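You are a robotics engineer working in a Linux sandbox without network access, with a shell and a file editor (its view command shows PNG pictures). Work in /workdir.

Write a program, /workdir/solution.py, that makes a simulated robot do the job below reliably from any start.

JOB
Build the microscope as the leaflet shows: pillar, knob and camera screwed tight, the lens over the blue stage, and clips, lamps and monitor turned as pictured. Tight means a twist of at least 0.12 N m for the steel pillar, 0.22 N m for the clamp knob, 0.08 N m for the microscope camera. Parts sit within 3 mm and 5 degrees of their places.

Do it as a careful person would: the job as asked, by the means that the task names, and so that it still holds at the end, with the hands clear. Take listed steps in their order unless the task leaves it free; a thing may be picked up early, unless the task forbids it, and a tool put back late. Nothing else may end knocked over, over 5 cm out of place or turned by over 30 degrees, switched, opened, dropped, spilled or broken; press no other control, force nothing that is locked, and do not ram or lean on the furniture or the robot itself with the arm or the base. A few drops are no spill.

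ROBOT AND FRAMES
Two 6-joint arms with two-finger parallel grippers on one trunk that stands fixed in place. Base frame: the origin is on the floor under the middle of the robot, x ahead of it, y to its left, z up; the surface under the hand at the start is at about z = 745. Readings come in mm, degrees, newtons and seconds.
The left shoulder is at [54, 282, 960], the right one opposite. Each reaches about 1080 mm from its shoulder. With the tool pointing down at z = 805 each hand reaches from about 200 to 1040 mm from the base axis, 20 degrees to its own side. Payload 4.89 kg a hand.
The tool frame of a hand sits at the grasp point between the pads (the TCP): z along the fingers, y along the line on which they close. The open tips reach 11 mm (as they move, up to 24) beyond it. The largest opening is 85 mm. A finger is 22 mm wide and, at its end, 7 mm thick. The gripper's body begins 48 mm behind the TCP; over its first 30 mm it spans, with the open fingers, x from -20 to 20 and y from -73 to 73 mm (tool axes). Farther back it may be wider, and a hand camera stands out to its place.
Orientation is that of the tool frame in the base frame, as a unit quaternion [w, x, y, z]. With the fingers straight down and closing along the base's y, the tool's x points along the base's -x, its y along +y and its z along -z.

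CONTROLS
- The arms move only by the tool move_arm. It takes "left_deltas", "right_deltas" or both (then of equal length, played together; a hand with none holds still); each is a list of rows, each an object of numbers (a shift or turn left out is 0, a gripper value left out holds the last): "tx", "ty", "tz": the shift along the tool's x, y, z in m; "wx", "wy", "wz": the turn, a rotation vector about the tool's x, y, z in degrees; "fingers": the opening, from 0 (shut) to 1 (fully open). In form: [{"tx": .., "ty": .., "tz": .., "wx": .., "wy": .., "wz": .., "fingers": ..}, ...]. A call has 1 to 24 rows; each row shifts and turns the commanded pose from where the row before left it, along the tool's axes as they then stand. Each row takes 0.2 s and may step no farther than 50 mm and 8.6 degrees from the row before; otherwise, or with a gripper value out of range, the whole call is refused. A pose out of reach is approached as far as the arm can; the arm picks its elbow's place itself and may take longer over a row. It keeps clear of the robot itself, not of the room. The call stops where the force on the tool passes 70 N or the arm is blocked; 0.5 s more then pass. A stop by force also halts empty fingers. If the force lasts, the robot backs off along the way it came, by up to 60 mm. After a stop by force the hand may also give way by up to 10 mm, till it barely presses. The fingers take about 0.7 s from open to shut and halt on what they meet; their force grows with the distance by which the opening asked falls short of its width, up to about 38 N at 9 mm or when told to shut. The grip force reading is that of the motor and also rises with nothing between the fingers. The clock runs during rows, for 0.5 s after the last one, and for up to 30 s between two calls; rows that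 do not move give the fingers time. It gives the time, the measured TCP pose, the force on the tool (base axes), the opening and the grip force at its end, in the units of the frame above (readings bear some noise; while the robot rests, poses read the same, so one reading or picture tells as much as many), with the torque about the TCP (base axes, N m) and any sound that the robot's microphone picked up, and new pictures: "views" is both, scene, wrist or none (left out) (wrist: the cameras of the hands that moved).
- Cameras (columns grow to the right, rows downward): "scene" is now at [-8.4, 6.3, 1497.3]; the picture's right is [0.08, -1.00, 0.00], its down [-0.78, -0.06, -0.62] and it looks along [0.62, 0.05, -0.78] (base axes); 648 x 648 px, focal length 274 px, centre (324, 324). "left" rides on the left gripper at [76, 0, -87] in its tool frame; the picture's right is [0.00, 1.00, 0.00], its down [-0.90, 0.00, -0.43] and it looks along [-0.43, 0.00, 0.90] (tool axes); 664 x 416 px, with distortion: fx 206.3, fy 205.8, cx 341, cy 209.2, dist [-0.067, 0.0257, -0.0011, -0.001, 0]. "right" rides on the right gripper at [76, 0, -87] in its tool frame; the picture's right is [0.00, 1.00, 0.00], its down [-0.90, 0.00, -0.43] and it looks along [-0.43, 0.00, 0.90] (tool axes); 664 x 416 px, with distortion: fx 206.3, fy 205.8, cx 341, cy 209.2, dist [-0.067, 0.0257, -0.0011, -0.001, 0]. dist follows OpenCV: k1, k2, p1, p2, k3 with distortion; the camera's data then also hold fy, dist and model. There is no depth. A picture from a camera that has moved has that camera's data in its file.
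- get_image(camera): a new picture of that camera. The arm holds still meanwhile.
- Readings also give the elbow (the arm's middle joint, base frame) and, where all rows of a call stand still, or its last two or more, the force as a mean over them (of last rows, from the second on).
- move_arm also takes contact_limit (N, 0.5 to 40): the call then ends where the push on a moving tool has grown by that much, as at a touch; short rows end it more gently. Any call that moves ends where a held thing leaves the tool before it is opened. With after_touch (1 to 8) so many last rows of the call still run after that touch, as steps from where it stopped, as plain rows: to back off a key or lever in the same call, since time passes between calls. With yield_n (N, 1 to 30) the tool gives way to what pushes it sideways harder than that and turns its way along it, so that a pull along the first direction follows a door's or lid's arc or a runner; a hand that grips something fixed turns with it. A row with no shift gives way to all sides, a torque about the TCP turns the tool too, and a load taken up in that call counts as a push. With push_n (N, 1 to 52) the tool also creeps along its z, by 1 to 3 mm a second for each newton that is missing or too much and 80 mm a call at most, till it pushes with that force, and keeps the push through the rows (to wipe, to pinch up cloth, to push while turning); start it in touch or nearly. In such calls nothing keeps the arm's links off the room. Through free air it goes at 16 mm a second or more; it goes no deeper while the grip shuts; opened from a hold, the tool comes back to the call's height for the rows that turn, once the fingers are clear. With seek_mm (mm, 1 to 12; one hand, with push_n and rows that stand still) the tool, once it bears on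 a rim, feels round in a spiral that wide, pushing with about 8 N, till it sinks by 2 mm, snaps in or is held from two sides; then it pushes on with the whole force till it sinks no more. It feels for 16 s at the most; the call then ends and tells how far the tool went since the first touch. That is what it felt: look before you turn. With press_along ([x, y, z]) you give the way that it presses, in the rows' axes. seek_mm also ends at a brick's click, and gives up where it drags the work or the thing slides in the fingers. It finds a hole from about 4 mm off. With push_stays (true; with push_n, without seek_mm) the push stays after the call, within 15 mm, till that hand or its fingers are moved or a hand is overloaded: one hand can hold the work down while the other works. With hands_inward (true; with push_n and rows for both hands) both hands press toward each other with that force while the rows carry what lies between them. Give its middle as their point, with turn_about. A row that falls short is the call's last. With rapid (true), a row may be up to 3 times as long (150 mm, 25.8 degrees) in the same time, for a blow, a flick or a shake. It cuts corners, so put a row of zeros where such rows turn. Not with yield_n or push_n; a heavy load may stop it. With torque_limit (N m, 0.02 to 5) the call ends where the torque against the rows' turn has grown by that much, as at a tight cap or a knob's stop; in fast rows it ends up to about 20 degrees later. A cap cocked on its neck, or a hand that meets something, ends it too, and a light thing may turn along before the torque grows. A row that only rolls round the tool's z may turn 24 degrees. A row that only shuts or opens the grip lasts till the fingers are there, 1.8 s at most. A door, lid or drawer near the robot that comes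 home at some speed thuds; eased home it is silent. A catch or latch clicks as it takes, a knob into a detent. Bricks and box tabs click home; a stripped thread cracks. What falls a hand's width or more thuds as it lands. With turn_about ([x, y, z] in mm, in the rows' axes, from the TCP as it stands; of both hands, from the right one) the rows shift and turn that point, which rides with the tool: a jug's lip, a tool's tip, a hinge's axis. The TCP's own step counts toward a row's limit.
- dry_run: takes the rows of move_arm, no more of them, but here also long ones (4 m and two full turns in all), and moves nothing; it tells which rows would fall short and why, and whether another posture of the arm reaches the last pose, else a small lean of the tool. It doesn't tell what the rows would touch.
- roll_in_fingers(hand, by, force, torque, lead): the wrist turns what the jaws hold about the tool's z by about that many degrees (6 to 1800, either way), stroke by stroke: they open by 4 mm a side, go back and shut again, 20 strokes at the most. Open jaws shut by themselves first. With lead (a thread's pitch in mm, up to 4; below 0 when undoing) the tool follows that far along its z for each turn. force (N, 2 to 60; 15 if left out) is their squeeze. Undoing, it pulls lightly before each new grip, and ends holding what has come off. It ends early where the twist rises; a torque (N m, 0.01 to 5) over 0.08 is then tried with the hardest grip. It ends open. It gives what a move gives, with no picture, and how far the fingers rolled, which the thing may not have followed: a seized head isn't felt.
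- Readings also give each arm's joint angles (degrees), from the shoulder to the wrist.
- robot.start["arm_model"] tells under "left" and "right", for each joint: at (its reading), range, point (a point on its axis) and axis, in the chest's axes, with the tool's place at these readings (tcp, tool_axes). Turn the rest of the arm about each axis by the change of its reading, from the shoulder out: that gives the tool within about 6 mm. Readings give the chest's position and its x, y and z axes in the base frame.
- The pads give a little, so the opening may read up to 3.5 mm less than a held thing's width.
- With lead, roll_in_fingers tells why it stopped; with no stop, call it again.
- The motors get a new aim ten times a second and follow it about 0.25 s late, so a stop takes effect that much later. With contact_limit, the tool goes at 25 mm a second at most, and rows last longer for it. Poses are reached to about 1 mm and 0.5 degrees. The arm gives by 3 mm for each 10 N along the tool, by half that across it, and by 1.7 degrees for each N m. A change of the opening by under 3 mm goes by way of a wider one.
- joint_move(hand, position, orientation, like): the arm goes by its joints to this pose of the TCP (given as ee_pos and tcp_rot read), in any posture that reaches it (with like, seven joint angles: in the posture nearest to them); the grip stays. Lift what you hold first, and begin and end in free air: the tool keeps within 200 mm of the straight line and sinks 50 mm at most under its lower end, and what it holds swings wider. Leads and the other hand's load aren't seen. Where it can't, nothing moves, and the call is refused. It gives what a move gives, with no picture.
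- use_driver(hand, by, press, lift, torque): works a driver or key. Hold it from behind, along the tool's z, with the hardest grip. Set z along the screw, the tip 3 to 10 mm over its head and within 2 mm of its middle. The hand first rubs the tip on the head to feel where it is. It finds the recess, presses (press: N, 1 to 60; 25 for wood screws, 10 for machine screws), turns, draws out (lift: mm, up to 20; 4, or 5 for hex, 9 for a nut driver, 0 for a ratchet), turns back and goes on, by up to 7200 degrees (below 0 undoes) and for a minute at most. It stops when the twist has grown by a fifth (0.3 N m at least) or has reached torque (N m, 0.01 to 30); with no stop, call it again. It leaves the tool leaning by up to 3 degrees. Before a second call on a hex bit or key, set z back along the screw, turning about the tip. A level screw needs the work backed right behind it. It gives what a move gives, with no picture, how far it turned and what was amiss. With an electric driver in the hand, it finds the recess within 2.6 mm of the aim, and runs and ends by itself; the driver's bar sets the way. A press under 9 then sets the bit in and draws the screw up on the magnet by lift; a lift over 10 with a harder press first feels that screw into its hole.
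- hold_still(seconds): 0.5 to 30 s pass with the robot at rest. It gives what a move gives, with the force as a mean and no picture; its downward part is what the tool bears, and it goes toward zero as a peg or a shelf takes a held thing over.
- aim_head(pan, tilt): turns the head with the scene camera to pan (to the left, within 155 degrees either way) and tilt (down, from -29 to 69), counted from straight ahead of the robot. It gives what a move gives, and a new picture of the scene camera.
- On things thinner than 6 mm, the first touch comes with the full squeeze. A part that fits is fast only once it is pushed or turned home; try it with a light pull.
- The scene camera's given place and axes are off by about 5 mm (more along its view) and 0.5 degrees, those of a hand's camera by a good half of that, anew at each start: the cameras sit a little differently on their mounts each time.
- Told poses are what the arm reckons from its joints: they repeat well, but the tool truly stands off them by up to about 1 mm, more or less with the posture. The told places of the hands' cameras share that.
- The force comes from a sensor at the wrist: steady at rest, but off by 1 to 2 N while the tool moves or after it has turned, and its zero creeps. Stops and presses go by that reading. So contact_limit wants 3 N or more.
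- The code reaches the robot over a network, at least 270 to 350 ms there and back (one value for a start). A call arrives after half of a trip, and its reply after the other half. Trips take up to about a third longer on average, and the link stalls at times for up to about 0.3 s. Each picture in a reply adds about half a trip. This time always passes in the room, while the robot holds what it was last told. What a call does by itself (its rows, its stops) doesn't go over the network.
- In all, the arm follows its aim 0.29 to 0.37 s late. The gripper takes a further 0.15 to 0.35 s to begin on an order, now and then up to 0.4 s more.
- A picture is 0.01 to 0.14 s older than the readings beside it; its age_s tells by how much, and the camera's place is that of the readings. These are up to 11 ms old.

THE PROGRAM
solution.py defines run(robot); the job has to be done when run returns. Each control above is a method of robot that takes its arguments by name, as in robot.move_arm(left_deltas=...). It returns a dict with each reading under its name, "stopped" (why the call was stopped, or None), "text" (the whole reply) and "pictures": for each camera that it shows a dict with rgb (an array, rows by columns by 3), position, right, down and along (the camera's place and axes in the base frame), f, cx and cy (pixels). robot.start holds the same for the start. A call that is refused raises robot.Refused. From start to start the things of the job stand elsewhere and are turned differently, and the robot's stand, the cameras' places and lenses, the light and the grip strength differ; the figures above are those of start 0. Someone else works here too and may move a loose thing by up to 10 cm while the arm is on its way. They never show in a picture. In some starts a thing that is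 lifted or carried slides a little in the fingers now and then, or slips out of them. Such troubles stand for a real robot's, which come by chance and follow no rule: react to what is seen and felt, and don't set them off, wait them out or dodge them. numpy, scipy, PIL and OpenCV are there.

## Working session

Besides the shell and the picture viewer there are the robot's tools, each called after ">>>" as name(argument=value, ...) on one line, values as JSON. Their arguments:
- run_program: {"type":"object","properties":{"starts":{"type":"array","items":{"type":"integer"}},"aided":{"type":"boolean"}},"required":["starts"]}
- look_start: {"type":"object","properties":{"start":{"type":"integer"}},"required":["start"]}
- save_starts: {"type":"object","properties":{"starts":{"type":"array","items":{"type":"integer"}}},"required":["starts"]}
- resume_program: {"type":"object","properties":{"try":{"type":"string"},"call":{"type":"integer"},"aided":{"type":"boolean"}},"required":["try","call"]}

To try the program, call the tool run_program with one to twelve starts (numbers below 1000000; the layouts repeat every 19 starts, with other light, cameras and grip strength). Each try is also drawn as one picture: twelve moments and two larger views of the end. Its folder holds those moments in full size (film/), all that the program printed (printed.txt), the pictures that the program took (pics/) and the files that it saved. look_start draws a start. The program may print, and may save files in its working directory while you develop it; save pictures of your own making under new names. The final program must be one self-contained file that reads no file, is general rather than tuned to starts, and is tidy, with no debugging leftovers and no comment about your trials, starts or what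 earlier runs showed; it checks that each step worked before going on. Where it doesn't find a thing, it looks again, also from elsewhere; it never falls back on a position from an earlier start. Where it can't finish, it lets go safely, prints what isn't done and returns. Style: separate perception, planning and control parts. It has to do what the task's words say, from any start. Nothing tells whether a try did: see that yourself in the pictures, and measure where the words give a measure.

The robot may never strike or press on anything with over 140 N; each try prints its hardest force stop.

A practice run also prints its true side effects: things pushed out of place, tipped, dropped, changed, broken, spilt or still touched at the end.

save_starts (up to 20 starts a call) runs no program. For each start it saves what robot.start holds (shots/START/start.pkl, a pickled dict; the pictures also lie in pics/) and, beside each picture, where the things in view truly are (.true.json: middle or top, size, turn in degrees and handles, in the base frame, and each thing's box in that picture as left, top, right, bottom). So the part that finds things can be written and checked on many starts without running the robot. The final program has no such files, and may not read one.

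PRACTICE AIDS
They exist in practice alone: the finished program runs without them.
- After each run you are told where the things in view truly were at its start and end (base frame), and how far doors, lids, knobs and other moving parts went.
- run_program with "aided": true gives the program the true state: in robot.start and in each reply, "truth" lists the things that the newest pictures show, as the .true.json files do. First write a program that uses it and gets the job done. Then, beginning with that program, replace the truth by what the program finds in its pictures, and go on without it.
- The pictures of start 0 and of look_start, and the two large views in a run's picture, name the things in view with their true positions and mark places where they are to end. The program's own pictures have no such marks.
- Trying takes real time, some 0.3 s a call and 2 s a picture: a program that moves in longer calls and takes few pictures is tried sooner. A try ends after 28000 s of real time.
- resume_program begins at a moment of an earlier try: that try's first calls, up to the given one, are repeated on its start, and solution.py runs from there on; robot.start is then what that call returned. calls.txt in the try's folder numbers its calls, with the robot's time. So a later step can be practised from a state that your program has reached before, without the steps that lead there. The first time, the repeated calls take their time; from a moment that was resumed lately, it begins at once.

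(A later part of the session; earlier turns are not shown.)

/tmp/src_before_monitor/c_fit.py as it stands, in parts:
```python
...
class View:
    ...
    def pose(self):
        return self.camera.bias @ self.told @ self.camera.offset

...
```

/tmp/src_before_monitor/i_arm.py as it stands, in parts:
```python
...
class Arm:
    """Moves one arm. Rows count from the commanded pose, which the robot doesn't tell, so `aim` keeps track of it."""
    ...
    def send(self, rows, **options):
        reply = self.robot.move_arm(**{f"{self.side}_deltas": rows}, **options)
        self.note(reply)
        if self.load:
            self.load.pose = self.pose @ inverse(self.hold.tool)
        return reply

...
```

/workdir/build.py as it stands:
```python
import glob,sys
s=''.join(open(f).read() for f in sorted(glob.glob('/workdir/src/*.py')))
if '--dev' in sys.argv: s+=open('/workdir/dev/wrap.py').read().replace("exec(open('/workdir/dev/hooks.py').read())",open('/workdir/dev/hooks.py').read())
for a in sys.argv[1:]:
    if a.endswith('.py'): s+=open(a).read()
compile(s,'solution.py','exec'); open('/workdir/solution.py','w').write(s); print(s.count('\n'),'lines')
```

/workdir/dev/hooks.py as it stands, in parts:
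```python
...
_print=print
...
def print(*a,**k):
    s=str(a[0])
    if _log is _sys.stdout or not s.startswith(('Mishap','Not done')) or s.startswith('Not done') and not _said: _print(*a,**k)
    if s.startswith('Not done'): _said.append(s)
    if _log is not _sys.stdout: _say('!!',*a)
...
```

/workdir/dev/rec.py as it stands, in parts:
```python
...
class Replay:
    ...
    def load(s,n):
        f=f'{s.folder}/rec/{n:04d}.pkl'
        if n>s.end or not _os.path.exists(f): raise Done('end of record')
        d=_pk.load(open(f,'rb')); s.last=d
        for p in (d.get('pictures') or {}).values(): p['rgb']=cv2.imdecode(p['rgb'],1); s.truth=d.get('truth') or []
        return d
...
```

View /workdir/runs/033_start136/film.png

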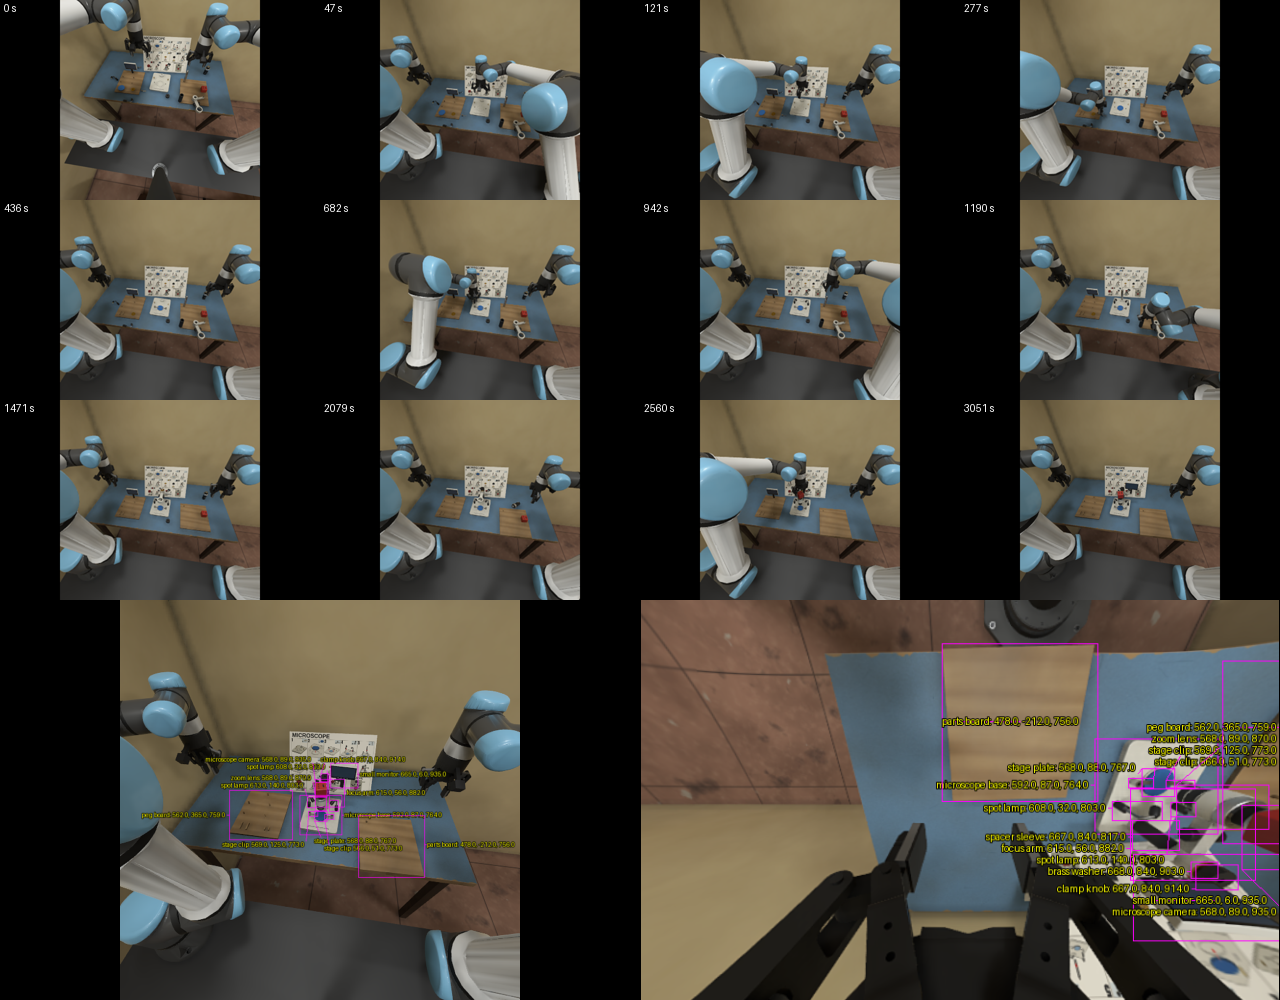

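```bash
cd /workdir && cat dev/summ.py; cat runs/033_start136/printed.txt; head -c 1500 runs/033_start136/calls.txt; echo; grep -n "roll_in" runs/033_start136/calls.txt | cut -c1-330; ls runs/033_start136/pics | head -8
```

```text
import sys,glob,re,collections,numpy as np
for d in sorted(sum([glob.glob('/workdir/runs/%s*'%p) for p in sys.argv[1:]],[])):
    R=open(d+'/replies.txt').read().split('#### ')[1:]; rolls=[]; tw=[]; stops=collections.Counter(); fmax=(0,0); snd=[]
    val=lambda r,k:np.array(eval(re.search(k+r': (\[.*?\])',r).group(1)))
    for i,r in enumerate(R):
        h=r.split('\n')[0]; s=re.search(r'^stopped: (.*)',r,re.M)
        if 'roll_in' in h and 'fingers rolled' in r: rolls.append('%s:%d%s'%(re.search(r"'torque': ([\d.]+)",h).group(1),float(re.search(r'fingers rolled: (\S+)',r).group(1)),'T' if s and 'asked' in s.group(1) else '?' if s else ''))
        elif s: stops[s.group(1)[:38]]+=1
        if 'push_stays' in h:
            k=('left' if 'left_d' in h else 'right')+'_torque'; tw.append(round(float(val(r,k)[2]-val(R[i+1],k)[2]),2))
        if 'left_wrist_force' in r: fmax=max(fmax,*((round(float(np.linalg.norm(val(r,k+'_wrist_force')))),i) for k in('left','right')))
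        for w in('thud','crack'):
            if w in r: snd.append((i,w))
    print(d[14:],' '.join(rolls),'twist',tw,'Fmax',fmax,snd,{k:v for k,v in stops.items() if 'push' not in k and 'touch' not in k})
    P=[l.strip() for l in open(d+'/printed.txt') if not l.startswith('END')]
    if P: print('    ',' '.join(P).replace('Mishap: ',''))
Mishap: the spot lamp slid in the fingers.
Mishap: the spot lamp slid in the fingers.
Mishap: the zoom lens slipped out of the fingers.
Mishap: the zoom lens slipped out of the fingers.
Mishap: the microscope camera was not where it had been seen.
Mishap: the microscope camera slipped out of the fingers.
1 4.3 s move_arm
2 8.4 s move_arm
3 9.9 s aim_head
4 10.9 s dry_run
5 14.5 s move_arm
6 15.8 s move_arm
7 16.3 s dry_run
8 19.8 s move_arm
9 21.0 s move_arm
10 21.6 s dry_run
11 25.3 s move_arm
12 26.5 s move_arm
13 27.2 s dry_run
14 30.7 s move_arm
15 32.0 s move_arm
16 32.6 s dry_run
17 38.5 s move_arm
18 40.0 s move_arm
19 41.2 s move_arm
20 41.8 s dry_run
21 46.9 s move_arm
22 48.1 s move_arm
23 48.8 s dry_run
24 53.8 s move_arm
25 55.0 s move_arm
26 85.7 s dry_run
27 91.6 s move_arm
28 93.5 s move_arm
29 93.9 s dry_run
30 97.5 s move_arm
31 98.8 s move_arm
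32 99.3 s dry_run
33 102.8 s move_arm
34 104.0 s move_arm
35 104.6 s dry_run
36 108.3 s move_arm
37 109.5 s move_arm
38 110.2 s dry_run
39 113.6 s move_arm
40 114.8 s move_arm
41 115.4 s dry_run
42 121.3 s move_arm
43 122.5 s move_arm
44 123.7 s move_arm
45 124.4 s dry_run
46 129.4 s move_arm
47 130.6 s move_arm
48 131.2 s dry_run
49 136.3 s move_arm
50 137.5 s move_arm
51 168.1 s dry_run
52 174.0 s move_arm
53 175.2 s move_arm
54 176.5 s move_arm
55 177.2 s dry_run
56 183.1 s move_arm
57 184.7 s move_arm
58 186.0 s move_arm
59 187.8 s dry_run
60 188.2 s dry_run
61 190.1 s move_arm
62 190.6 s dry_run
63 195.9 s move_arm
64 197.1 s move_arm
65 199.6 s move_arm
66 202.3 s move_arm
67 204.9 s move_arm
68 207.3 s move_arm
69 208.5 s move_arm
70 212.0 s move_arm
71 212.5 s dry_run
72 217.6 s move_arm
73 218.8 s move_arm
74 222.2 s move_arm
75 223.5 s move_arm
76 226.5 s move_arm
77 229.3 s move_arm
78 231.8 s move_arm
79 23
386:386 1066.0 s roll_in_fingers
387:387 1127.7 s roll_in_fingers
388:388 1140.6 s roll_in_fingers
564:564 1629.9 s roll_in_fingers
565:565 1686.2 s roll_in_fingers
566:566 1741.8 s roll_in_fingers
567:567 1765.7 s roll_in_fingers
568:568 1779.9 s roll_in_fingers
849:849 2504.7 s roll_in_fingers
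850:850 2559.8 s roll_in_fingers
000_left.json
000_left.png
000_right.json
000_right.png
000_scene.json
000_scene.png
004_scene.json
004_scene.png
```

```bash
cd /workdir && cat dev/mont.py; python3 - <<'E'
import glob,json
T={int(l.split()[0]):float(l.split()[1]) for l in open('runs/033_start136/calls.txt')}
for f in sorted(glob.glob('runs/033_start136/pics/*.json'),key=lambda f:int(f.split('/')[-1].split('_')[0])):
    j=json.load(open(f)); n=f.split('/')[-1]
    if 500<int(n.split('_')[0])<760: print(n[:-5],[round(v) for v in j['position']],end='; ')
print(j.keys())
E
```

```text
import sys,cv2,numpy as np
# mont.py out cols scale rot files...
out,cols,sc,rot=sys.argv[1],int(sys.argv[2]),float(sys.argv[3]),int(sys.argv[4])
ims=[]
for f in sys.argv[5:]:
    crop=None
    if ':' in f:
        f,c=f.split(':'); crop=[int(v) for v in c.split(',')]
    im=cv2.imread(f)
    if crop: im=im[crop[1]:crop[3],crop[0]:crop[2]]
    if rot: im=im[::-1,::-1]
    im=cv2.resize(im,None,fx=sc,fy=sc,interpolation=cv2.INTER_CUBIC if sc>1 else cv2.INTER_AREA)
    cv2.putText(im,f.split('/')[-1][:-4],(4,14),0,0.45,(0,255,255),1)
    ims.append(im)
h=max(i.shape[0] for i in ims);w=max(i.shape[1] for i in ims)
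rows=(len(ims)+cols-1)//cols
M=np.zeros((rows*h,cols*w,3),np.uint8)
for k,i in enumerate(ims): M[k//cols*h:k//cols*h+i.shape[0],k%cols*w:k%cols*w+i.shape[1]]=i
cv2.imwrite(out,M)
504_right [399, -153, 928]; 515_right [650, 158, 1097]; 517_right [650, 158, 1067]; 526_right [545, 94, 1054]; 530_right [650, -11, 1054]; 536_left [393, 316, 928]; 541_left [508, 250, 927]; 548_left [394, 311, 911]; 557_left [594, 105, 1070]; 559_left [594, 104, 1042]; 566_left [591, 84, 1065]; 569_left [706, 151, 1065]; 576_right [378, -32, 923]; 580_right [521, 7, 923]; 587_right [378, -29, 897]; 596_right [598, 48, 1074]; 598_right [598, 48, 1044]; 605_right [599, 47, 1090]; 610_right [704, 151, 1090]; 617_right [664, 8, 1064]; 632_right [628, 18, 1081]; 636_right [666, 160, 1081]; 639_right [535, 58, 1052]; 642_right [650, -8, 1052]; 649_right [498, 59, 1021]; 660_right [547, 17, 1053]; 664_right [690, 55, 1053]; 667_right [767, -413, 991]; 672_right [730, -271, 991]; 678_right [692, -334, 957]; 692_right [756, -261, 1069]; 696_right [755, -411, 1069]; 699_right [790, -389, 948]; 703_right [827, -247, 949]; 712_right [758, -337, 904]; 728_right [628, -163, 1069]; 732_right [628, -313, 1068]; 735_right [612, -306, 947]; 739_right [650, -164, 946]; 745_right [538, -110, 832]; 749_right [530, -220, 1068]; 753_right [530, -371, 1067]; 758_right [613, -306, 948]; dict_keys(['position', 'right', 'down', 'along', 'f', 'cx', 'cy', 'fy', 'dist', 'model', 'age_s'])
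```

```bash
cd /workdir && python3 - <<'E'
import glob,json
for f in sorted(glob.glob('runs/033_start136/pics/*.json'),key=lambda f:int(f.split('/')[-1].split('_')[0])):
    j=json.load(open(f)); n=f.split('/')[-1]
    if 758<int(n.split('_')[0])<900: print(n[:-5],[round(v) for v in j['position']],end='; ')
E
cd runs/033_start136/pics; python3 ../../../dev/mont.py /tmp/a.png 4 0.5 1 $(ls | grep png | awk -F_ '$1>=728 && $1<=880' | grep right | sort -n | head -24)
```

```text
762_right [652, -164, 948]; 768_right [538, -110, 832]; 778_right [518, -156, 958]; 786_right [432, -139, 1001]; 790_right [574, -178, 1000]; 797_right [434, -161, 967]; 807_right [500, 53, 1101]; 809_right [499, 53, 1072]; 818_right [501, 50, 1070]; 822_right [643, 88, 1070]; 826_right [495, -367, 962]; 830_right [457, -225, 961]; 836_right [418, -296, 923]; 851_right [484, -198, 1068]; 855_right [483, -348, 1068]; 858_right [451, -358, 959]; 862_right [489, -216, 960]; 869_right [413, -297, 924]; 879_right [510, 37, 1089]; 881_right [512, 36, 1061]; 895_right [502, 51, 1119]; 899_right [644, 89, 1119]; 
```

View /tmp/a.png

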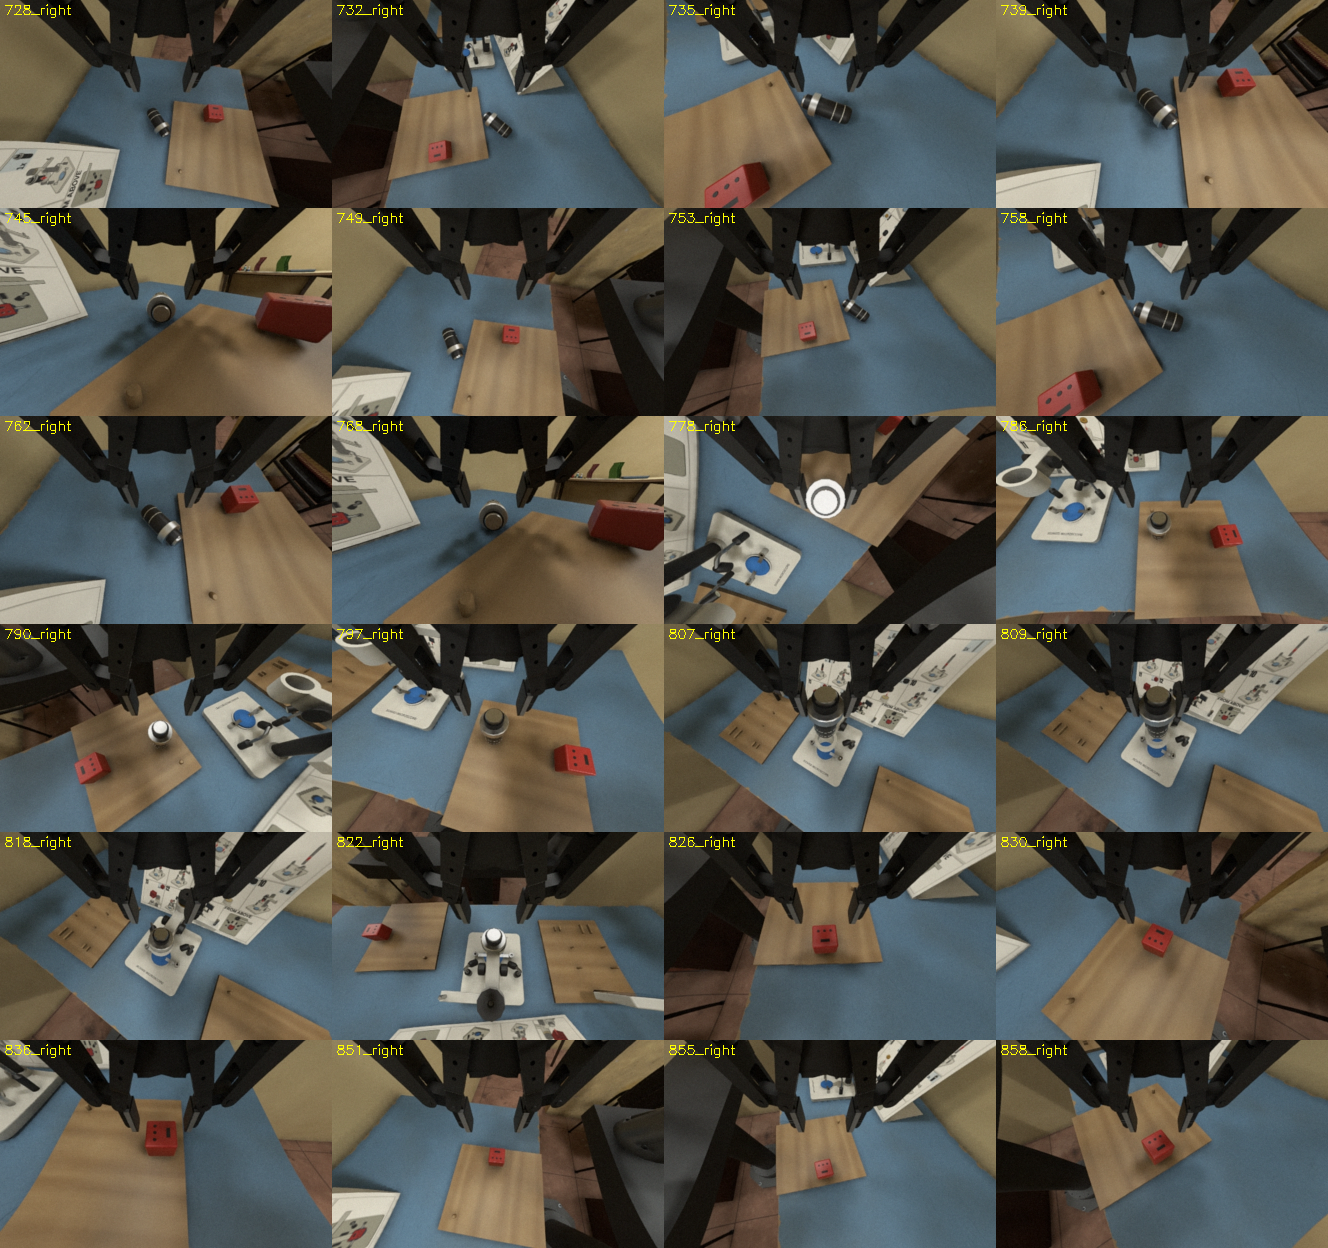

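```bash
cd /workdir/runs/033_start136/pics; python3 ../../../dev/mont.py /tmp/a.png 5 0.4 1 $(ls | grep png | awk -F_ '$1>=380 && $1<=728' | grep right | sort -n | tail -45); cd ..; python3 - <<'E'
import glob,json
for f in sorted(glob.glob('pics/*right.json'),key=lambda f:int(f.split('/')[-1].split('_')[0])):
    j=json.load(open(f)); n=f.split('/')[-1]
    if 380<int(n.split('_')[0])<510: print(n[:-11],[round(v) for v in j['position']],end='; ')
E
```

```text
390 [562, -170, 1057]; 394 [666, -66, 1057]; 402 [555, -155, 1024]; 411 [603, 38, 1045]; 413 [604, 39, 1015]; 420 [599, 46, 1080]; 425 [741, 85, 1080]; 431 [673, 8, 1046]; 444 [600, 122, 1075]; 448 [704, 18, 1074]; 451 [415, -175, 1004]; 455 [377, -33, 1004]; 464 [310, -140, 954]; 473 [577, 37, 1124]; 475 [577, 37, 1095]; 484 [590, 84, 1021]; 489 [732, 46, 1021]; 494 [402, -339, 947]; 498 [364, -196, 948]; 504 [399, -153, 928]; 
```

View /tmp/a.png

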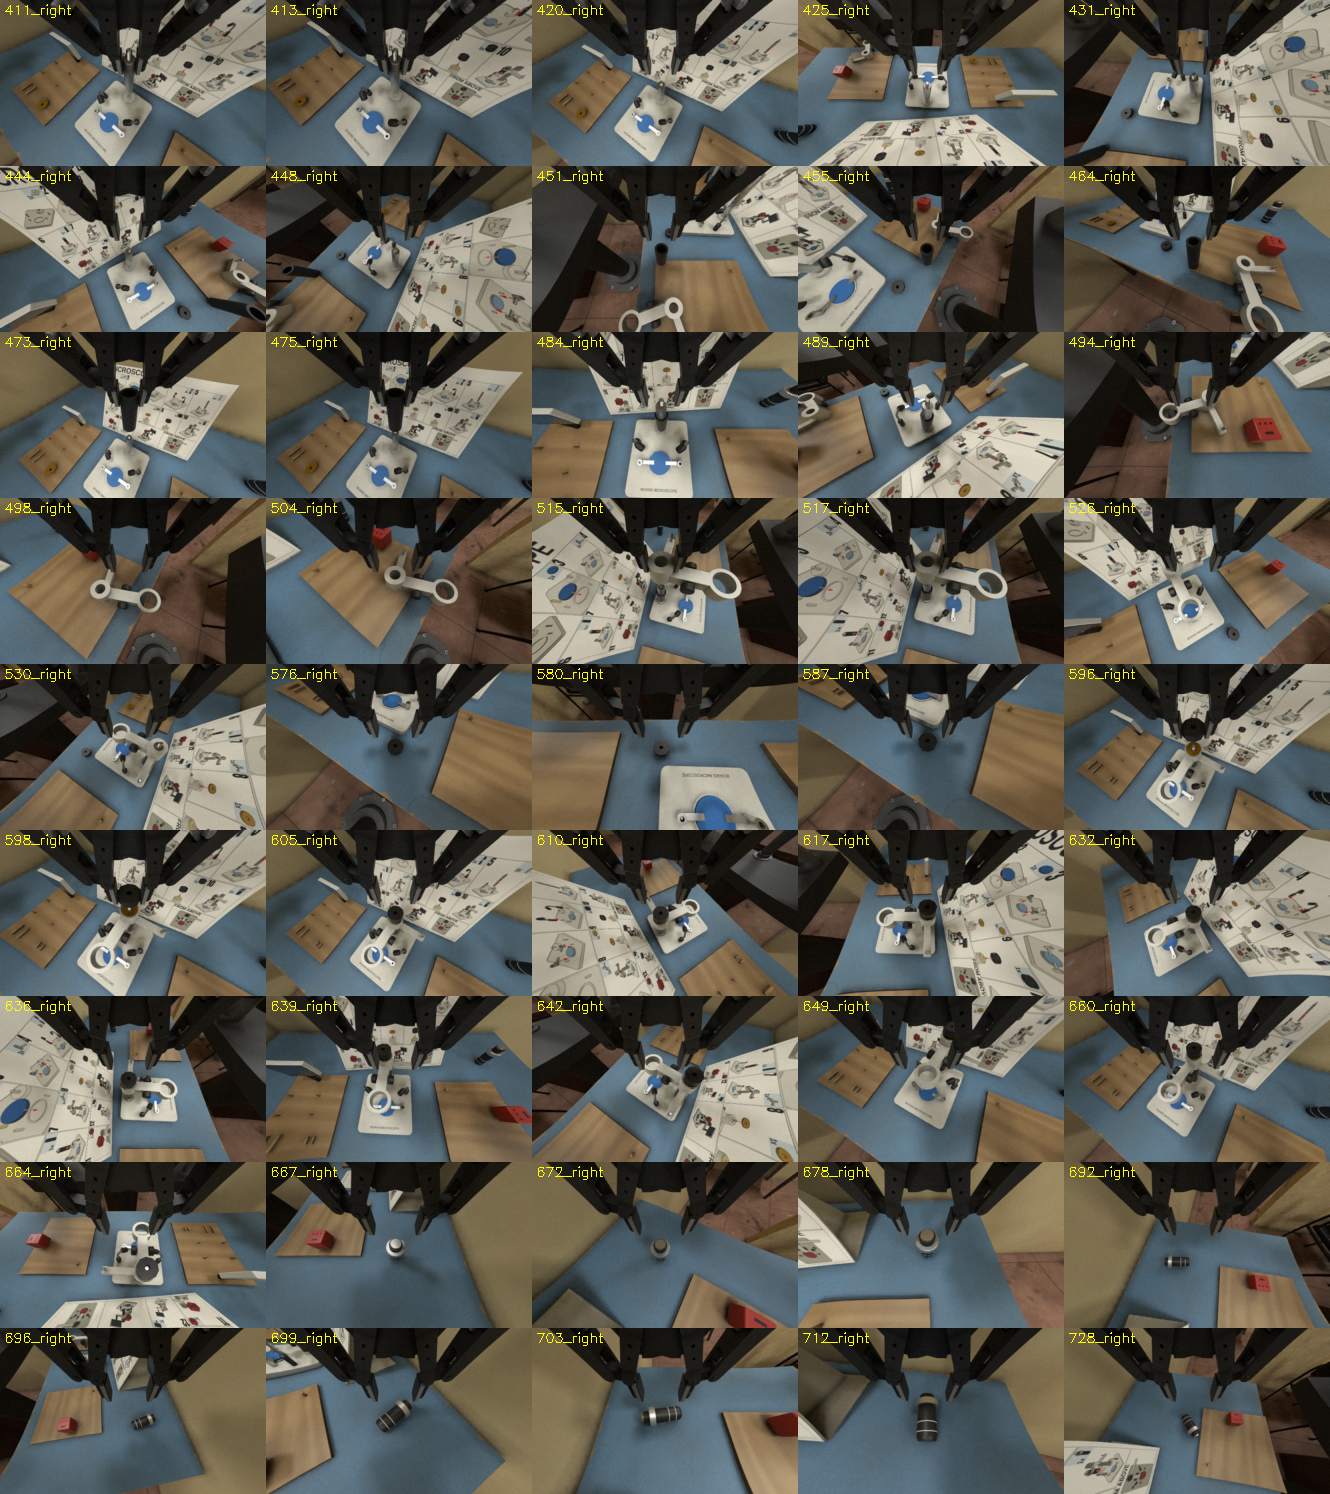

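```bash
cd /workdir/runs/033_start136; python3 - <<'E'
import glob,json,cv2,numpy as np
for f in sorted(glob.glob('pics/*right.json'),key=lambda f:int(f.split('/')[-1].split('_')[0])):
    j=json.load(open(f)); n=int(f.split('/')[-1].split('_')[0])
    if not 520<n<860: continue
    im=cv2.imread(f[:-4]+'png').astype(float); m=((im[...,2]>2.2*im[...,1])&(im[...,2]>70)).astype(np.uint8)
    k,l,s,c=cv2.connectedComponentsWithStats(m)
    if k<2: continue
    i=1+np.argmax(s[1:,4])
    if s[i,4]<150: continue
    K=np.array([[j['f'],0,j['cx']],[0,j['fy'],j['cy']],[0,0,1]]); u=cv2.undistortPoints(c[i][None,None],K,np.array(j['dist']))[0,0]
    d=u[0]*np.array(j['right'])+u[1]*np.array(j['down'])+j['along']; p=np.array(j['position']); print(n,np.round(p+d*(780-p[2])/d[2]),s[i,4])
E
sed -n 600,690p calls.txt | tr '\n' ';'
```

```text
526 [ 544. -304.  780.] 820
610 [750. 229. 780.] 181
636 [752. 229. 780.] 223
639 [ 544. -311.  780.] 2150
664 [ 546. -294.  780.] 446
667 [ 544. -307.  780.] 661
672 [ 542. -303.  780.] 3318
692 [ 538. -296.  780.] 1409
696 [ 552. -303.  780.] 416
703 [ 563. -296.  780.] 3052
728 [ 489. -288.  780.] 801
732 [ 512. -291.  780.] 326
735 [ 506. -290.  780.] 1286
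739 [ 486. -287.  780.] 2052
745 [763. -70. 780.] 453
749 [ 492. -292.  780.] 914
753 [ 496. -310.  780.] 165
758 [ 504. -290.  780.] 894
762 [ 481. -286.  780.] 1615
768 [762. -70. 780.] 478
778 [ 478. -273.  780.] 869
786 [ 495. -293.  780.] 2056
790 [ 497. -283.  780.] 1400
797 [ 495. -294.  780.] 3604
822 [ 500. -290.  780.] 404
826 [ 495. -290.  780.] 2359
830 [ 495. -292.  780.] 2347
836 [ 494. -291.  780.] 3782
851 [ 490. -292.  780.] 915
855 [ 499. -304.  780.] 264
858 [ 492. -293.  780.] 2218
600 1854.8 s move_arm;601 1855.7 s dry_run;602 1861.5 s move_arm;603 1863.2 s move_arm;604 1864.4 s move_arm;605 1866.7 s dry_run;606 1872.6 s move_arm;607 1873.8 s move_arm;608 1874.5 s dry_run;609 1880.3 s move_arm;610 1882.0 s move_arm;611 1883.2 s move_arm;612 1885.8 s dry_run;613 1886.2 s dry_run;614 1888.5 s move_arm;615 1888.9 s dry_run;616 1893.8 s move_arm;617 1895.0 s move_arm;618 1897.5 s move_arm;619 1900.3 s move_arm;620 1902.9 s move_arm;621 1905.6 s move_arm;622 1906.9 s move_arm;623 1910.3 s move_arm;624 1910.8 s dry_run;625 1913.8 s move_arm;626 1915.6 s move_arm;627 1917.4 s move_arm;628 1920.2 s move_arm;629 1920.7 s dry_run;630 1926.4 s move_arm;631 1927.7 s move_arm;632 1928.3 s dry_run;633 1934.1 s move_arm;634 1936.0 s move_arm;635 1937.2 s move_arm;636 1938.7 s dry_run;637 1943.2 s move_arm;638 1944.4 s move_arm;639 1945.0 s dry_run;640 1950.9 s move_arm;641 1952.5 s move_arm;642 1953.7 s move_arm;643 1957.5 s dry_run;644 1958.0 s dry_run;645 1958.4 s dry_run;646 1958.8 s dry_run;647 1960.2 s move_arm;648 1960.7 s dry_run;649 1966.5 s move_arm;650 1968.1 s move_arm;651 1969.4 s move_arm;652 1971.9 s move_arm;653 1974.9 s move_arm;654 1977.6 s move_arm;655 1980.0 s move_arm;656 1981.3 s move_arm;657 1984.7 s move_arm;658 1985.2 s dry_run;659 1990.4 s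 move_arm;660 1992.2 s move_arm;661 1994.0 s move_arm;662 1996.9 s move_arm;663 1997.3 s dry_run;664 2003.2 s move_arm;665 2007.3 s move_arm;666 2008.5 s move_arm;667 2009.1 s dry_run;668 2014.9 s move_arm;669 2016.8 s move_arm;670 2018.0 s move_arm;671 2021.0 s dry_run;672 2025.3 s move_arm;673 2026.5 s move_arm;674 2027.2 s dry_run;675 2033.0 s move_arm;676 2034.7 s move_arm;677 2035.9 s move_arm;678 2039.1 s dry_run;679 2039.5 s dry_run;680 2041.6 s move_arm;681 2042.1 s dry_run;682 2048.0 s move_arm;683 2049.2 s move_arm;684 2050.0 s dry_run;685 2055.8 s move_arm;686 2057.2 s move_arm;687 2058.5 s move_arm;688 2059.1 s dry_run;689 2064.9 s move_arm;690 2066.8 s move_arm;
```

```bash
cd /workdir; grep -H "MOVED.*board" runs/*/trace.txt | cut -c1-150 | head -20; cd runs/033_start136; python3 - <<'E'
# map picture numbers to calls: pictures count only calls that give a reply with readings
L=[l.split() for l in open('calls.txt')]
print(len(L)); import collections; print(collections.Counter(l[3] for l in L))
E
ls pics | sort -n | tail -2; python3 ../../dev/mont.py /tmp/a.png 2 1 0 film/09_2079s.png film/08_1471s.png pics/712_right.png pics/728_right.png
```

```text
runs/016_start54/trace.txt: 108   MOVED parts board [-4. -3.  0.] yaw 0.0 tilt 0 0
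1034
Counter({'move_arm': 774, 'dry_run': 249, 'roll_in_fingers': 10, 'aim_head': 1})
1101_right.json
1101_right.png
```

View /tmp/a.png

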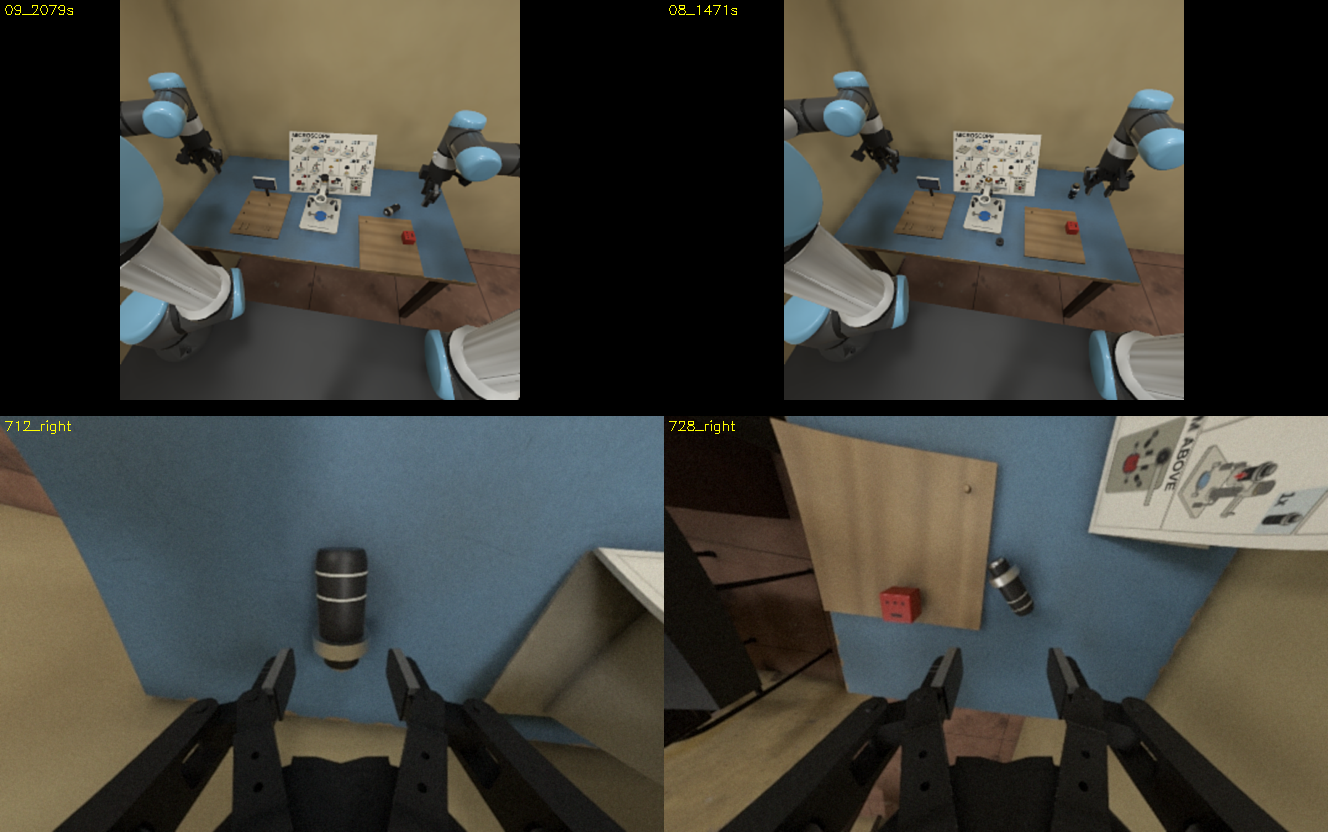

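```bash
cd /workdir; cat src/g_*.py src/j_*.py
```

```text
# ======================================================================================
# Planning: free space, paths and viewpoints
# ======================================================================================

ROOMY = 12.0        # clearance beyond which more is no better
WALL_GAP = 24       # how far the arm may reach over the table's far and left edges, where the walls are
CEILING = TABLE_HEIGHT + 430


def pointing_down(position, yaw=0.0):
    return shift(*position) @ turn(yaw * Z) @ POINTING_DOWN


def risen(pose):
    """The pose, raised above the things on the table."""
    return shift(z=np.clip(TABLE_HEIGHT + 230 - pose[2, 3], 1, 160)) @ pose


def balls(points, radius):
    return np.column_stack([points, np.broadcast_to(radius, len(points))])


@lru_cache(maxsize=None)
def hand_balls(opening):
    """The hand's skin in the tool's frame, with a margin that grows from the finger tips to the wrist."""
    points = np.vstack([gripper_shape(opening).skin, WRIST.skin])
    points = points[(points[:, 2] > -25) | (np.arange(len(points)) % 3 == 0)]
    return balls(points, 5 * ramp(points[:, 2], -10, -110))


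class Space:
    """The free space for one arm: above the table, off the walls and between the bodies."""

    def __init__(self, kinematics, table, bodies):
        self.kinematics, self.table = kinematics, table
        self.boxes = [(body, skin.min(0), skin.max(0)) for body in bodies for skin in [body.skin()]]

    def room_for(self, points, radii):
        local = carry(inverse(self.table.pose), points)
        walls = self.table.shape.high[:2] + WALL_GAP
        room = min(ROOMY, *((free - radii).min() for free in (local[:, 2], *(walls - local[:, :2]).T)))
        lows, highs = points.T - radii, points.T + radii
        lowest, highest = lows.min(1), highs.max(1)
        for body, low, high in self.boxes:
            if np.maximum(low - highest, lowest - high).max() < room:
                near = ((highs > low[:, None] - room) & (lows < high[:, None] + room)).all(0)
                room = (body.distance(points[near]) - radii[near]).min(initial=room)
        return room

    def room(self, tool, carried):
        """The least clearance of the arm and of the balls that its tool carries."""
        links = self.kinematics.links(tool)
        if links is None:
            return -np.inf
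        return min(self.room_for(links[:, :3], links[:, 3]), self.room_for(carry(tool, carried[:, :3]), carried[:, 3]))

    def is_clear(self, corners, carried, margin, leaving=False):
        """Whether the way by these corners keeps the margin; when leaving a tight place, it may gain it bit by bit."""
        at_start = min(self.room(corners[0], carried) - 0.6, 0.5 * margin) if leaving else margin
        for a, b in zip(corners, corners[1:]):
            for pose in self.kinematics.route(a, b, 8 if leaving else 16, 12):
                gained = 0.012 * margin * max(0.0, norm(pose[:3, 3] - corners[0][:3, 3]) - 25)
                if not self.room(pose, carried) > min(margin, at_start + gained):
                    return False
        return True

    def way_out(self, tool, carried, *margins):
        """Corners from the pose to one from which the tool can rise: itself, or a step aside from what overhangs."""
        steps = [(0, -length * tool[:3, 2]) for length in (35, 80)]
        steps += [(rise, carry(turn(bearing * Z), (length, 0, rise)))
                  for rise in (22, 5) for length in (35, 80) for bearing in range(0, 360, 45)]
        ways = [[tool]] + [[tool, shift(z=rise) @ tool, shift(*step) @ tool] for rise, step in steps]
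        return next((corners for margin in margins for corners in ways
                     if self.is_clear(corners + [risen(corners[-1])], carried, margin, leaving=True)), None)

    def crossings(self, start, goal):
        """Ways from above one pose to above another, lowest first: straight, by open air, or with the tool righted."""
        for height in np.arange(min(max(start[2, 3], goal[2, 3]), CEILING - 1), CEILING, 30):
            a, b = (shift(z=height - pose[2, 3]) @ pose for pose in (start, goal))
            open_air = pointing_down((max(self.table.pose[0, 3] - 170, 450), (a[1, 3] + b[1, 3]) / 2, height))
            righted = [self.kinematics.rolled(pose[:3, 3], -Z, self.kinematics.roll_of(pose)) for pose in (a, b)]
            yield [a, b]
            yield [a, open_air, b]
            yield [risen(start), *righted, risen(goal)]
            yield [risen(start), open_air, risen(goal)]
        yield [risen(start), risen(goal)]

    def paths(self, start, goal, carried):
        """The corners of clear paths that go up, across and down. From a tight start they may graze."""
        back = self.way_out(goal, carried, 10, 3, 0.5)
        if out := back and self.way_out(start, carried, 10, 3, 0, -4):
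            yield from (out[1:] + across + back[::-1] for margin in (10, 3)
                        for across in self.crossings(out[-1], back[-1]) if self.is_clear(across, carried, margin))


def viewpoints(space, carried, body, screens, eyes, start):
    """Poses of the tool for a close look at a body, best first: unhidden, near, and unlike the earlier eyes."""
    points, options = carry(body.pose, thinned(body.shape.skin, 23)), []
    for yaw, height, back in itertools.product(range(0, 360, 30), (75, 115, 165, 230, 300), (0, 45)):
        tool = pointing_down((*body.middle[:2], points[:, 2].max() + height), yaw) @ shift(x=-back)
        eye = carry(tool, HAND_CAMERA)
        hidden = np.any([other.hides(points, eye, -0.3) for other in screens], axis=0).mean()
        alike = max((ramp(angle_between(eye - body.middle, other - body.middle), 45, 0) for other in eyes), default=0)
        rolling = abs(space.kinematics.roll_of(tool) - 0.7 * space.kinematics.roll_of(start))
        options.append((height / 150 + back / 200 + 4 * hidden + 2 * alike + rolling / 300, tool))
    return (tool for _, tool in sorted(options, key=lambda option: option[0])
            if abs(space.kinematics.roll_of(tool)) < 165 and space.room(tool, carried) >= ROOMY)


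# ======================================================================================
# Control: moving about and looking
# ======================================================================================

REST_HEIGHT, SURVEY_HEIGHT = TABLE_HEIGHT + 300, TABLE_HEIGHT + 215
LIKELY = 0.30       # the least likeness of a part seen from near by


class Lookout:
    """Moves the arms about the table, one at a time, and keeps the world up to date with what their cameras see."""

    def __init__(self, robot):
        self.robot, self.head = robot, Camera()
        self.arms = [Arm(robot, side) for side in ("left", "right")]
        self.world = World(View(robot.start["pictures"]["scene"], self.head))
        self.head_place = np.array(robot.start["pictures"]["scene"]["position"])
        self.active = None
        self.base_just_found = False    # then it does not matter if a tilted hand hides it

    def table_place(self, arm, ahead, outward):
        x, y, _ = self.world.table.pose[:3, 3]
        return max(x + ahead, 380), y + outward * np.sign(arm.kinematics.foot[1])

    def rest_pose(self, arm):
        return pointing_down((*self.table_place(arm, -150, 390), REST_HEIGHT))

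    def arm_cost(self, arm, place):
        return side_cost(self.world, arm, place) + 0.3 * (arm is not self.active)

    def arm_for(self, place):
        return min(self.arms, key=lambda arm: self.arm_cost(arm, place) - 9 * bool(arm.load))

    def space(self, arm, without=None):
        """The free space for an arm while the other one rests."""
        bodies = [thing for thing in self.world.things if thing not in (arm.load, without)]
        bodies += [Body(other.hand.shape, self.rest_pose(other)) for other in self.arms if other is not arm]
        return Space(arm.kinematics, self.world.table, bodies)

    def use(self, arm):
        """Sends the arm that was at work to its rest, unless it is this one."""
        if self.active not in (arm, None):
            self.go(self.active, [self.rest_pose(self.active)])
        self.active = arm

    def go(self, arm, goals):
        """Takes the tool to the first of the goals to which there is a clear path that the arm can follow."""
        self.use(arm)
        space = self.space(arm)
        paths, unchecked = itertools.tee(corners for goal in itertools.islice(goals, 8)
                                         for corners in itertools.islice(space.paths(arm.aimed, goal, arm.carried), 5))
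        corners = next(itertools.chain(filter(arm.can_reach, paths), unchecked), None)
        if not corners:
            raise Mishap("there is no clear path")
        arm.haven = None
        arm.travel(corners)
        arm.haven = corners[-1]

    def look(self, arm):
        view = arm.picture(self.world.floors)
        if arm.load:
            view.load = arm.load.at(arm.load.pose)
        return view

    def look_down(self, arm, place, yaw, height=SURVEY_HEIGHT):
        """A view from above a place, higher up if the assembly or the load is tall."""
        top = max(thing.skin()[:, 2].max() for thing in self.world.assembly)
        pose = pointing_down((*place[:2], max(height, top + 40 + arm.carried[:, 2].max())), yaw)
        self.go(arm, [shift(-0.5 * rise, 0, rise) @ pose for rise in range(0, 160, 30)])
        return self.look(arm)

    def sweep(self, arm, yaw=0.0):
        """Views of the arm's half of the table, from the outside in."""
        places = (-160, 390), (70, 390), (70, 130), (-160, 130)
        return [self.look_down(arm, self.table_place(arm, *place), yaw) for place in places]

    def views_of_base(self, arm):
        return [self.look_down(arm, self.world.base.middle, yaw, SURVEY_HEIGHT - 30) for yaw in (-100, 0, 100)]

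    def overview(self):
        self.use(None)
        sight = self.world.table.pose[:3, 3] - self.head_place
        reply = self.robot.aim_head(pan=heading(sight), tilt=angle_between(sight, Z) - 90)
        return View(reply["pictures"]["scene"], self.head)

    def wake(self):
        for arm in self.arms:
            arm.travel([shift(z=max(0, REST_HEIGHT - arm.pose[2, 3])) @ arm.pose, self.rest_pose(arm)])

    def survey(self):
        """Finds everything on the table. The first survey also learns how the hands' cameras sit."""
        world, views = self.world, []
        world.read_overview(self.overview())
        for arm in self.arms[::-1]:
            own = self.sweep(arm) + self.views_of_base(arm)
            if not views:
                world.locate_base(own[-3:])
            if arm.camera.table_colour is None:
                learn_table_colour(own)
                if not views:
                    calibrate(own[-4:], world.base)
                    world.locate_base(own[-3:])
                seen_at = calibrate(own[-4:], world.base)
                if not views:
                    world.base.pose = shift(z=TABLE_HEIGHT - seen_at[2, 3]) @ seen_at
                arm.camera.bias = shift(*(world.base.pose - seen_at)[:3, 3])
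            world.track(world.base, own[-3:])
            views += own
        for thing in [world.table] + world.all_of(LEAFLET, *HOLDERS):
            world.sharpen(thing, views)
        self.search(views)

    def views_of(self, thing, count):
        """Close views of a thing from different sides."""
        arm, views = self.arm_for(thing.middle), []
        for _ in range(count):
            eyes = [view.eye for view in views]
            self.go(arm, viewpoints(self.space(arm), arm.carried, thing, self.world.screens(thing), eyes, arm.aimed))
            views.append(self.look(arm))
        return views

    def examine(self, thing):
        """Looks closely at a loose part and refits it. Gives the views."""
        views = self.views_of(thing, 2)
        self.world.recognise(thing, views)
        return views

    def take_stock(self, views, refuted):
        """Finds missing parts in the views and checks the doubtful ones from near by; those views are added."""
        for _ in range(3):
            count = len(refuted)
            for thing in self.world.take_stock(views, refuted):
                if thing.score < CERTAIN:
                    guess = replace(thing, score=0)
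                    views += self.examine(thing)
                    if thing.score < LIKELY:
                        self.world.things.remove(thing)
                        refuted += [guess, thing]
            if len(refuted) == count:
                break

    def further_views(self, near):
        """Sets of new views: round a place, then all over the table and from other sides."""
        if near is not None:
            low, high = self.world.table_area()
            centre = np.clip(near[:2], low[:2] + 130, high[:2] - 130)
            yield [self.look_down(self.arm_for(near), centre, yaw) for yaw in (-80, 80)]
        for yaw in (0, 70, -70)[near is None:]:
            for arm in sorted(self.arms, key=lambda arm: arm is not self.active):
                yield self.sweep(arm, yaw)

    def search(self, views, near=None, refuted=()):
        """Looks for the missing parts till all are found. In the end, the best of the doubtful finds have to do."""
        world, refuted, more = self.world, list(refuted), self.further_views(near)
        for new in itertools.chain([[]] * (near is None and bool(views)), more):
            views = list(views)[-14:] + new
            self.take_stock(views, refuted)
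            if not world.missing():
                return
        for thing in sorted(refuted, key=lambda thing: -thing.score):
            if thing.score > POSSIBLE and thing.kind in world.missing():
                world.things.append(thing)

    def lose(self, things, views=(), refuted=()):
        """Forgets where these parts were and searches for them."""
        self.world.things = [thing for thing in self.world.things if thing not in things]
        self.search(views, things[0].middle, refuted)

    def make_sure_of_base(self):
        """To be called when the base has been tracked: if the views did not show it, it is looked for anew."""
        if self.world.base.score > LIKELY:
            self.base_just_found = False
        elif not self.base_just_found:
            views = self.views_of_base(self.active)
            self.world.locate_base(views)
            self.world.track(self.world.base, views)
            self.base_just_found = self.world.base.score > LIKELY
            raise Mishap("the base was not to be seen in its place")
```

```bash
cd /workdir; cat > dev/x1.py <<'E'
_print(robot.start['stopped'], robot.start['right_ee_pos'], robot.start['right_opening'], robot.start['right_wrist_force'], 'thud' in robot.start['text'])
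arm=Arm(robot,'right')
r=arm.send([{}],views='both')
_print(arm.pose[:3,2],[(t['name'],t['centre'],t['tilt']) for t in r['truth'] if t['name'].split()[-1] in('camera','lens','board')])
E
python3 build.py --dev
```

```text
2707 lines
```

>>> resume_program(try="033_start136", call=659, aided=true)

```text
start 136: the program ran to its end; ended at 1992 s after 1 calls; force stops 0; side effects: ms barrel is still touched; picture: runs/034_start136/film.png
truly, at the start (base frame, mm): microscope base middle [592.0, 87.0, 764.0], turned -92.0 degrees; stage plate middle [470.0, 420.0, 766.0], turned -90.0 degrees; stage clip middle [759.0, 329.0, 754.0], turned -46.0 degrees; spot lamp middle [365.0, 326.0, 753.0], turned -5.0 degrees; stage clip middle [474.0, 222.0, 754.0], turned -83.0 degrees; spot lamp middle [576.0, 533.0, 753.0], turned 143.0 degrees; spacer sleeve middle [416.0, -99.0, 800.0], turned -129.0 degrees; focus arm middle [404.0, -262.0, 775.0], turned -71.0 degrees; brass washer middle [470.0, 315.0, 764.0], turned -90.0 degrees; zoom lens middle [770.0, -336.0, 791.0], turned -62.0 degrees; small monitor middle [672.0, 375.0, 814.0], turned -90.0 degrees; steel pillar middle [629.0, -132.0, 828.0], turned -90.0 degrees; clamp knob middle [447.0, 7.0, 754.0], turned 16.0 degrees; microscope camera middle [545.0, -296.0, 778.0], turned -178.0 degrees; parts board middle [532.0, -217.0, 756.0], turned -90.0 degrees; peg board middle [563.0, 365.0, 759.0], turned -90.0 degrees
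truly, at the end (base frame, mm): microscope base middle [592.0, 87.0, 764.0], turned -92.0 degrees; stage plate middle [568.0, 88.0, 767.0], turned -137.0 degrees; stage clip middle [566.0, 51.0, 773.0], turned 88.0 degrees; spot lamp middle [613.0, 140.0, 803.0], turned -129.0 degrees; stage clip middle [569.0, 125.0, 773.0], turned -92.0 degrees; spot lamp middle [608.0, 32.0, 803.0], turned 127.0 degrees; spacer sleeve middle [667.0, 84.0, 817.0], turned -123.0 degrees; focus arm middle [615.0, 56.0, 882.0], turned -92.0 degrees; brass washer middle [668.0, 84.0, 903.0], turned -111.0 degrees; zoom lens middle [653.0, -241.0, 766.0], turned 42.0 degrees; small monitor middle [672.0, 375.0, 814.0], turned -90.0 degrees; steel pillar middle [667.0, 84.0, 845.0], turned -71.0 degrees; clamp knob middle [667.0, 84.0, 914.0], turned -13.0 degrees; microscope camera middle [495.0, -290.0, 778.0], turned -176.0 degrees; parts board middle [478.0, -212.0, 756.0], turned -88.0 degrees; peg board middle [563.0, 365.0, 759.0], turned -90.0 degrees
stopped in row 22 (right hand): the held thing left the tool; the commanded pose is now the measured one [639.5, -220.8, 806.5] 34.4 [-0.5, -0.5, 0.8] False
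[ 0.  0. -1.] [('zoom lens', [653.0, -241.0, 766.0], 85), ('microscope camera', [495.0, -290.0, 778.0], 0), ('parts board', [478.0, -212.0, 756.0], 0), ('peg board', [563.0, 365.0, 759.0], 0)]
END calls 2 pictures 1 real 2 cpu 1 mem 92
```

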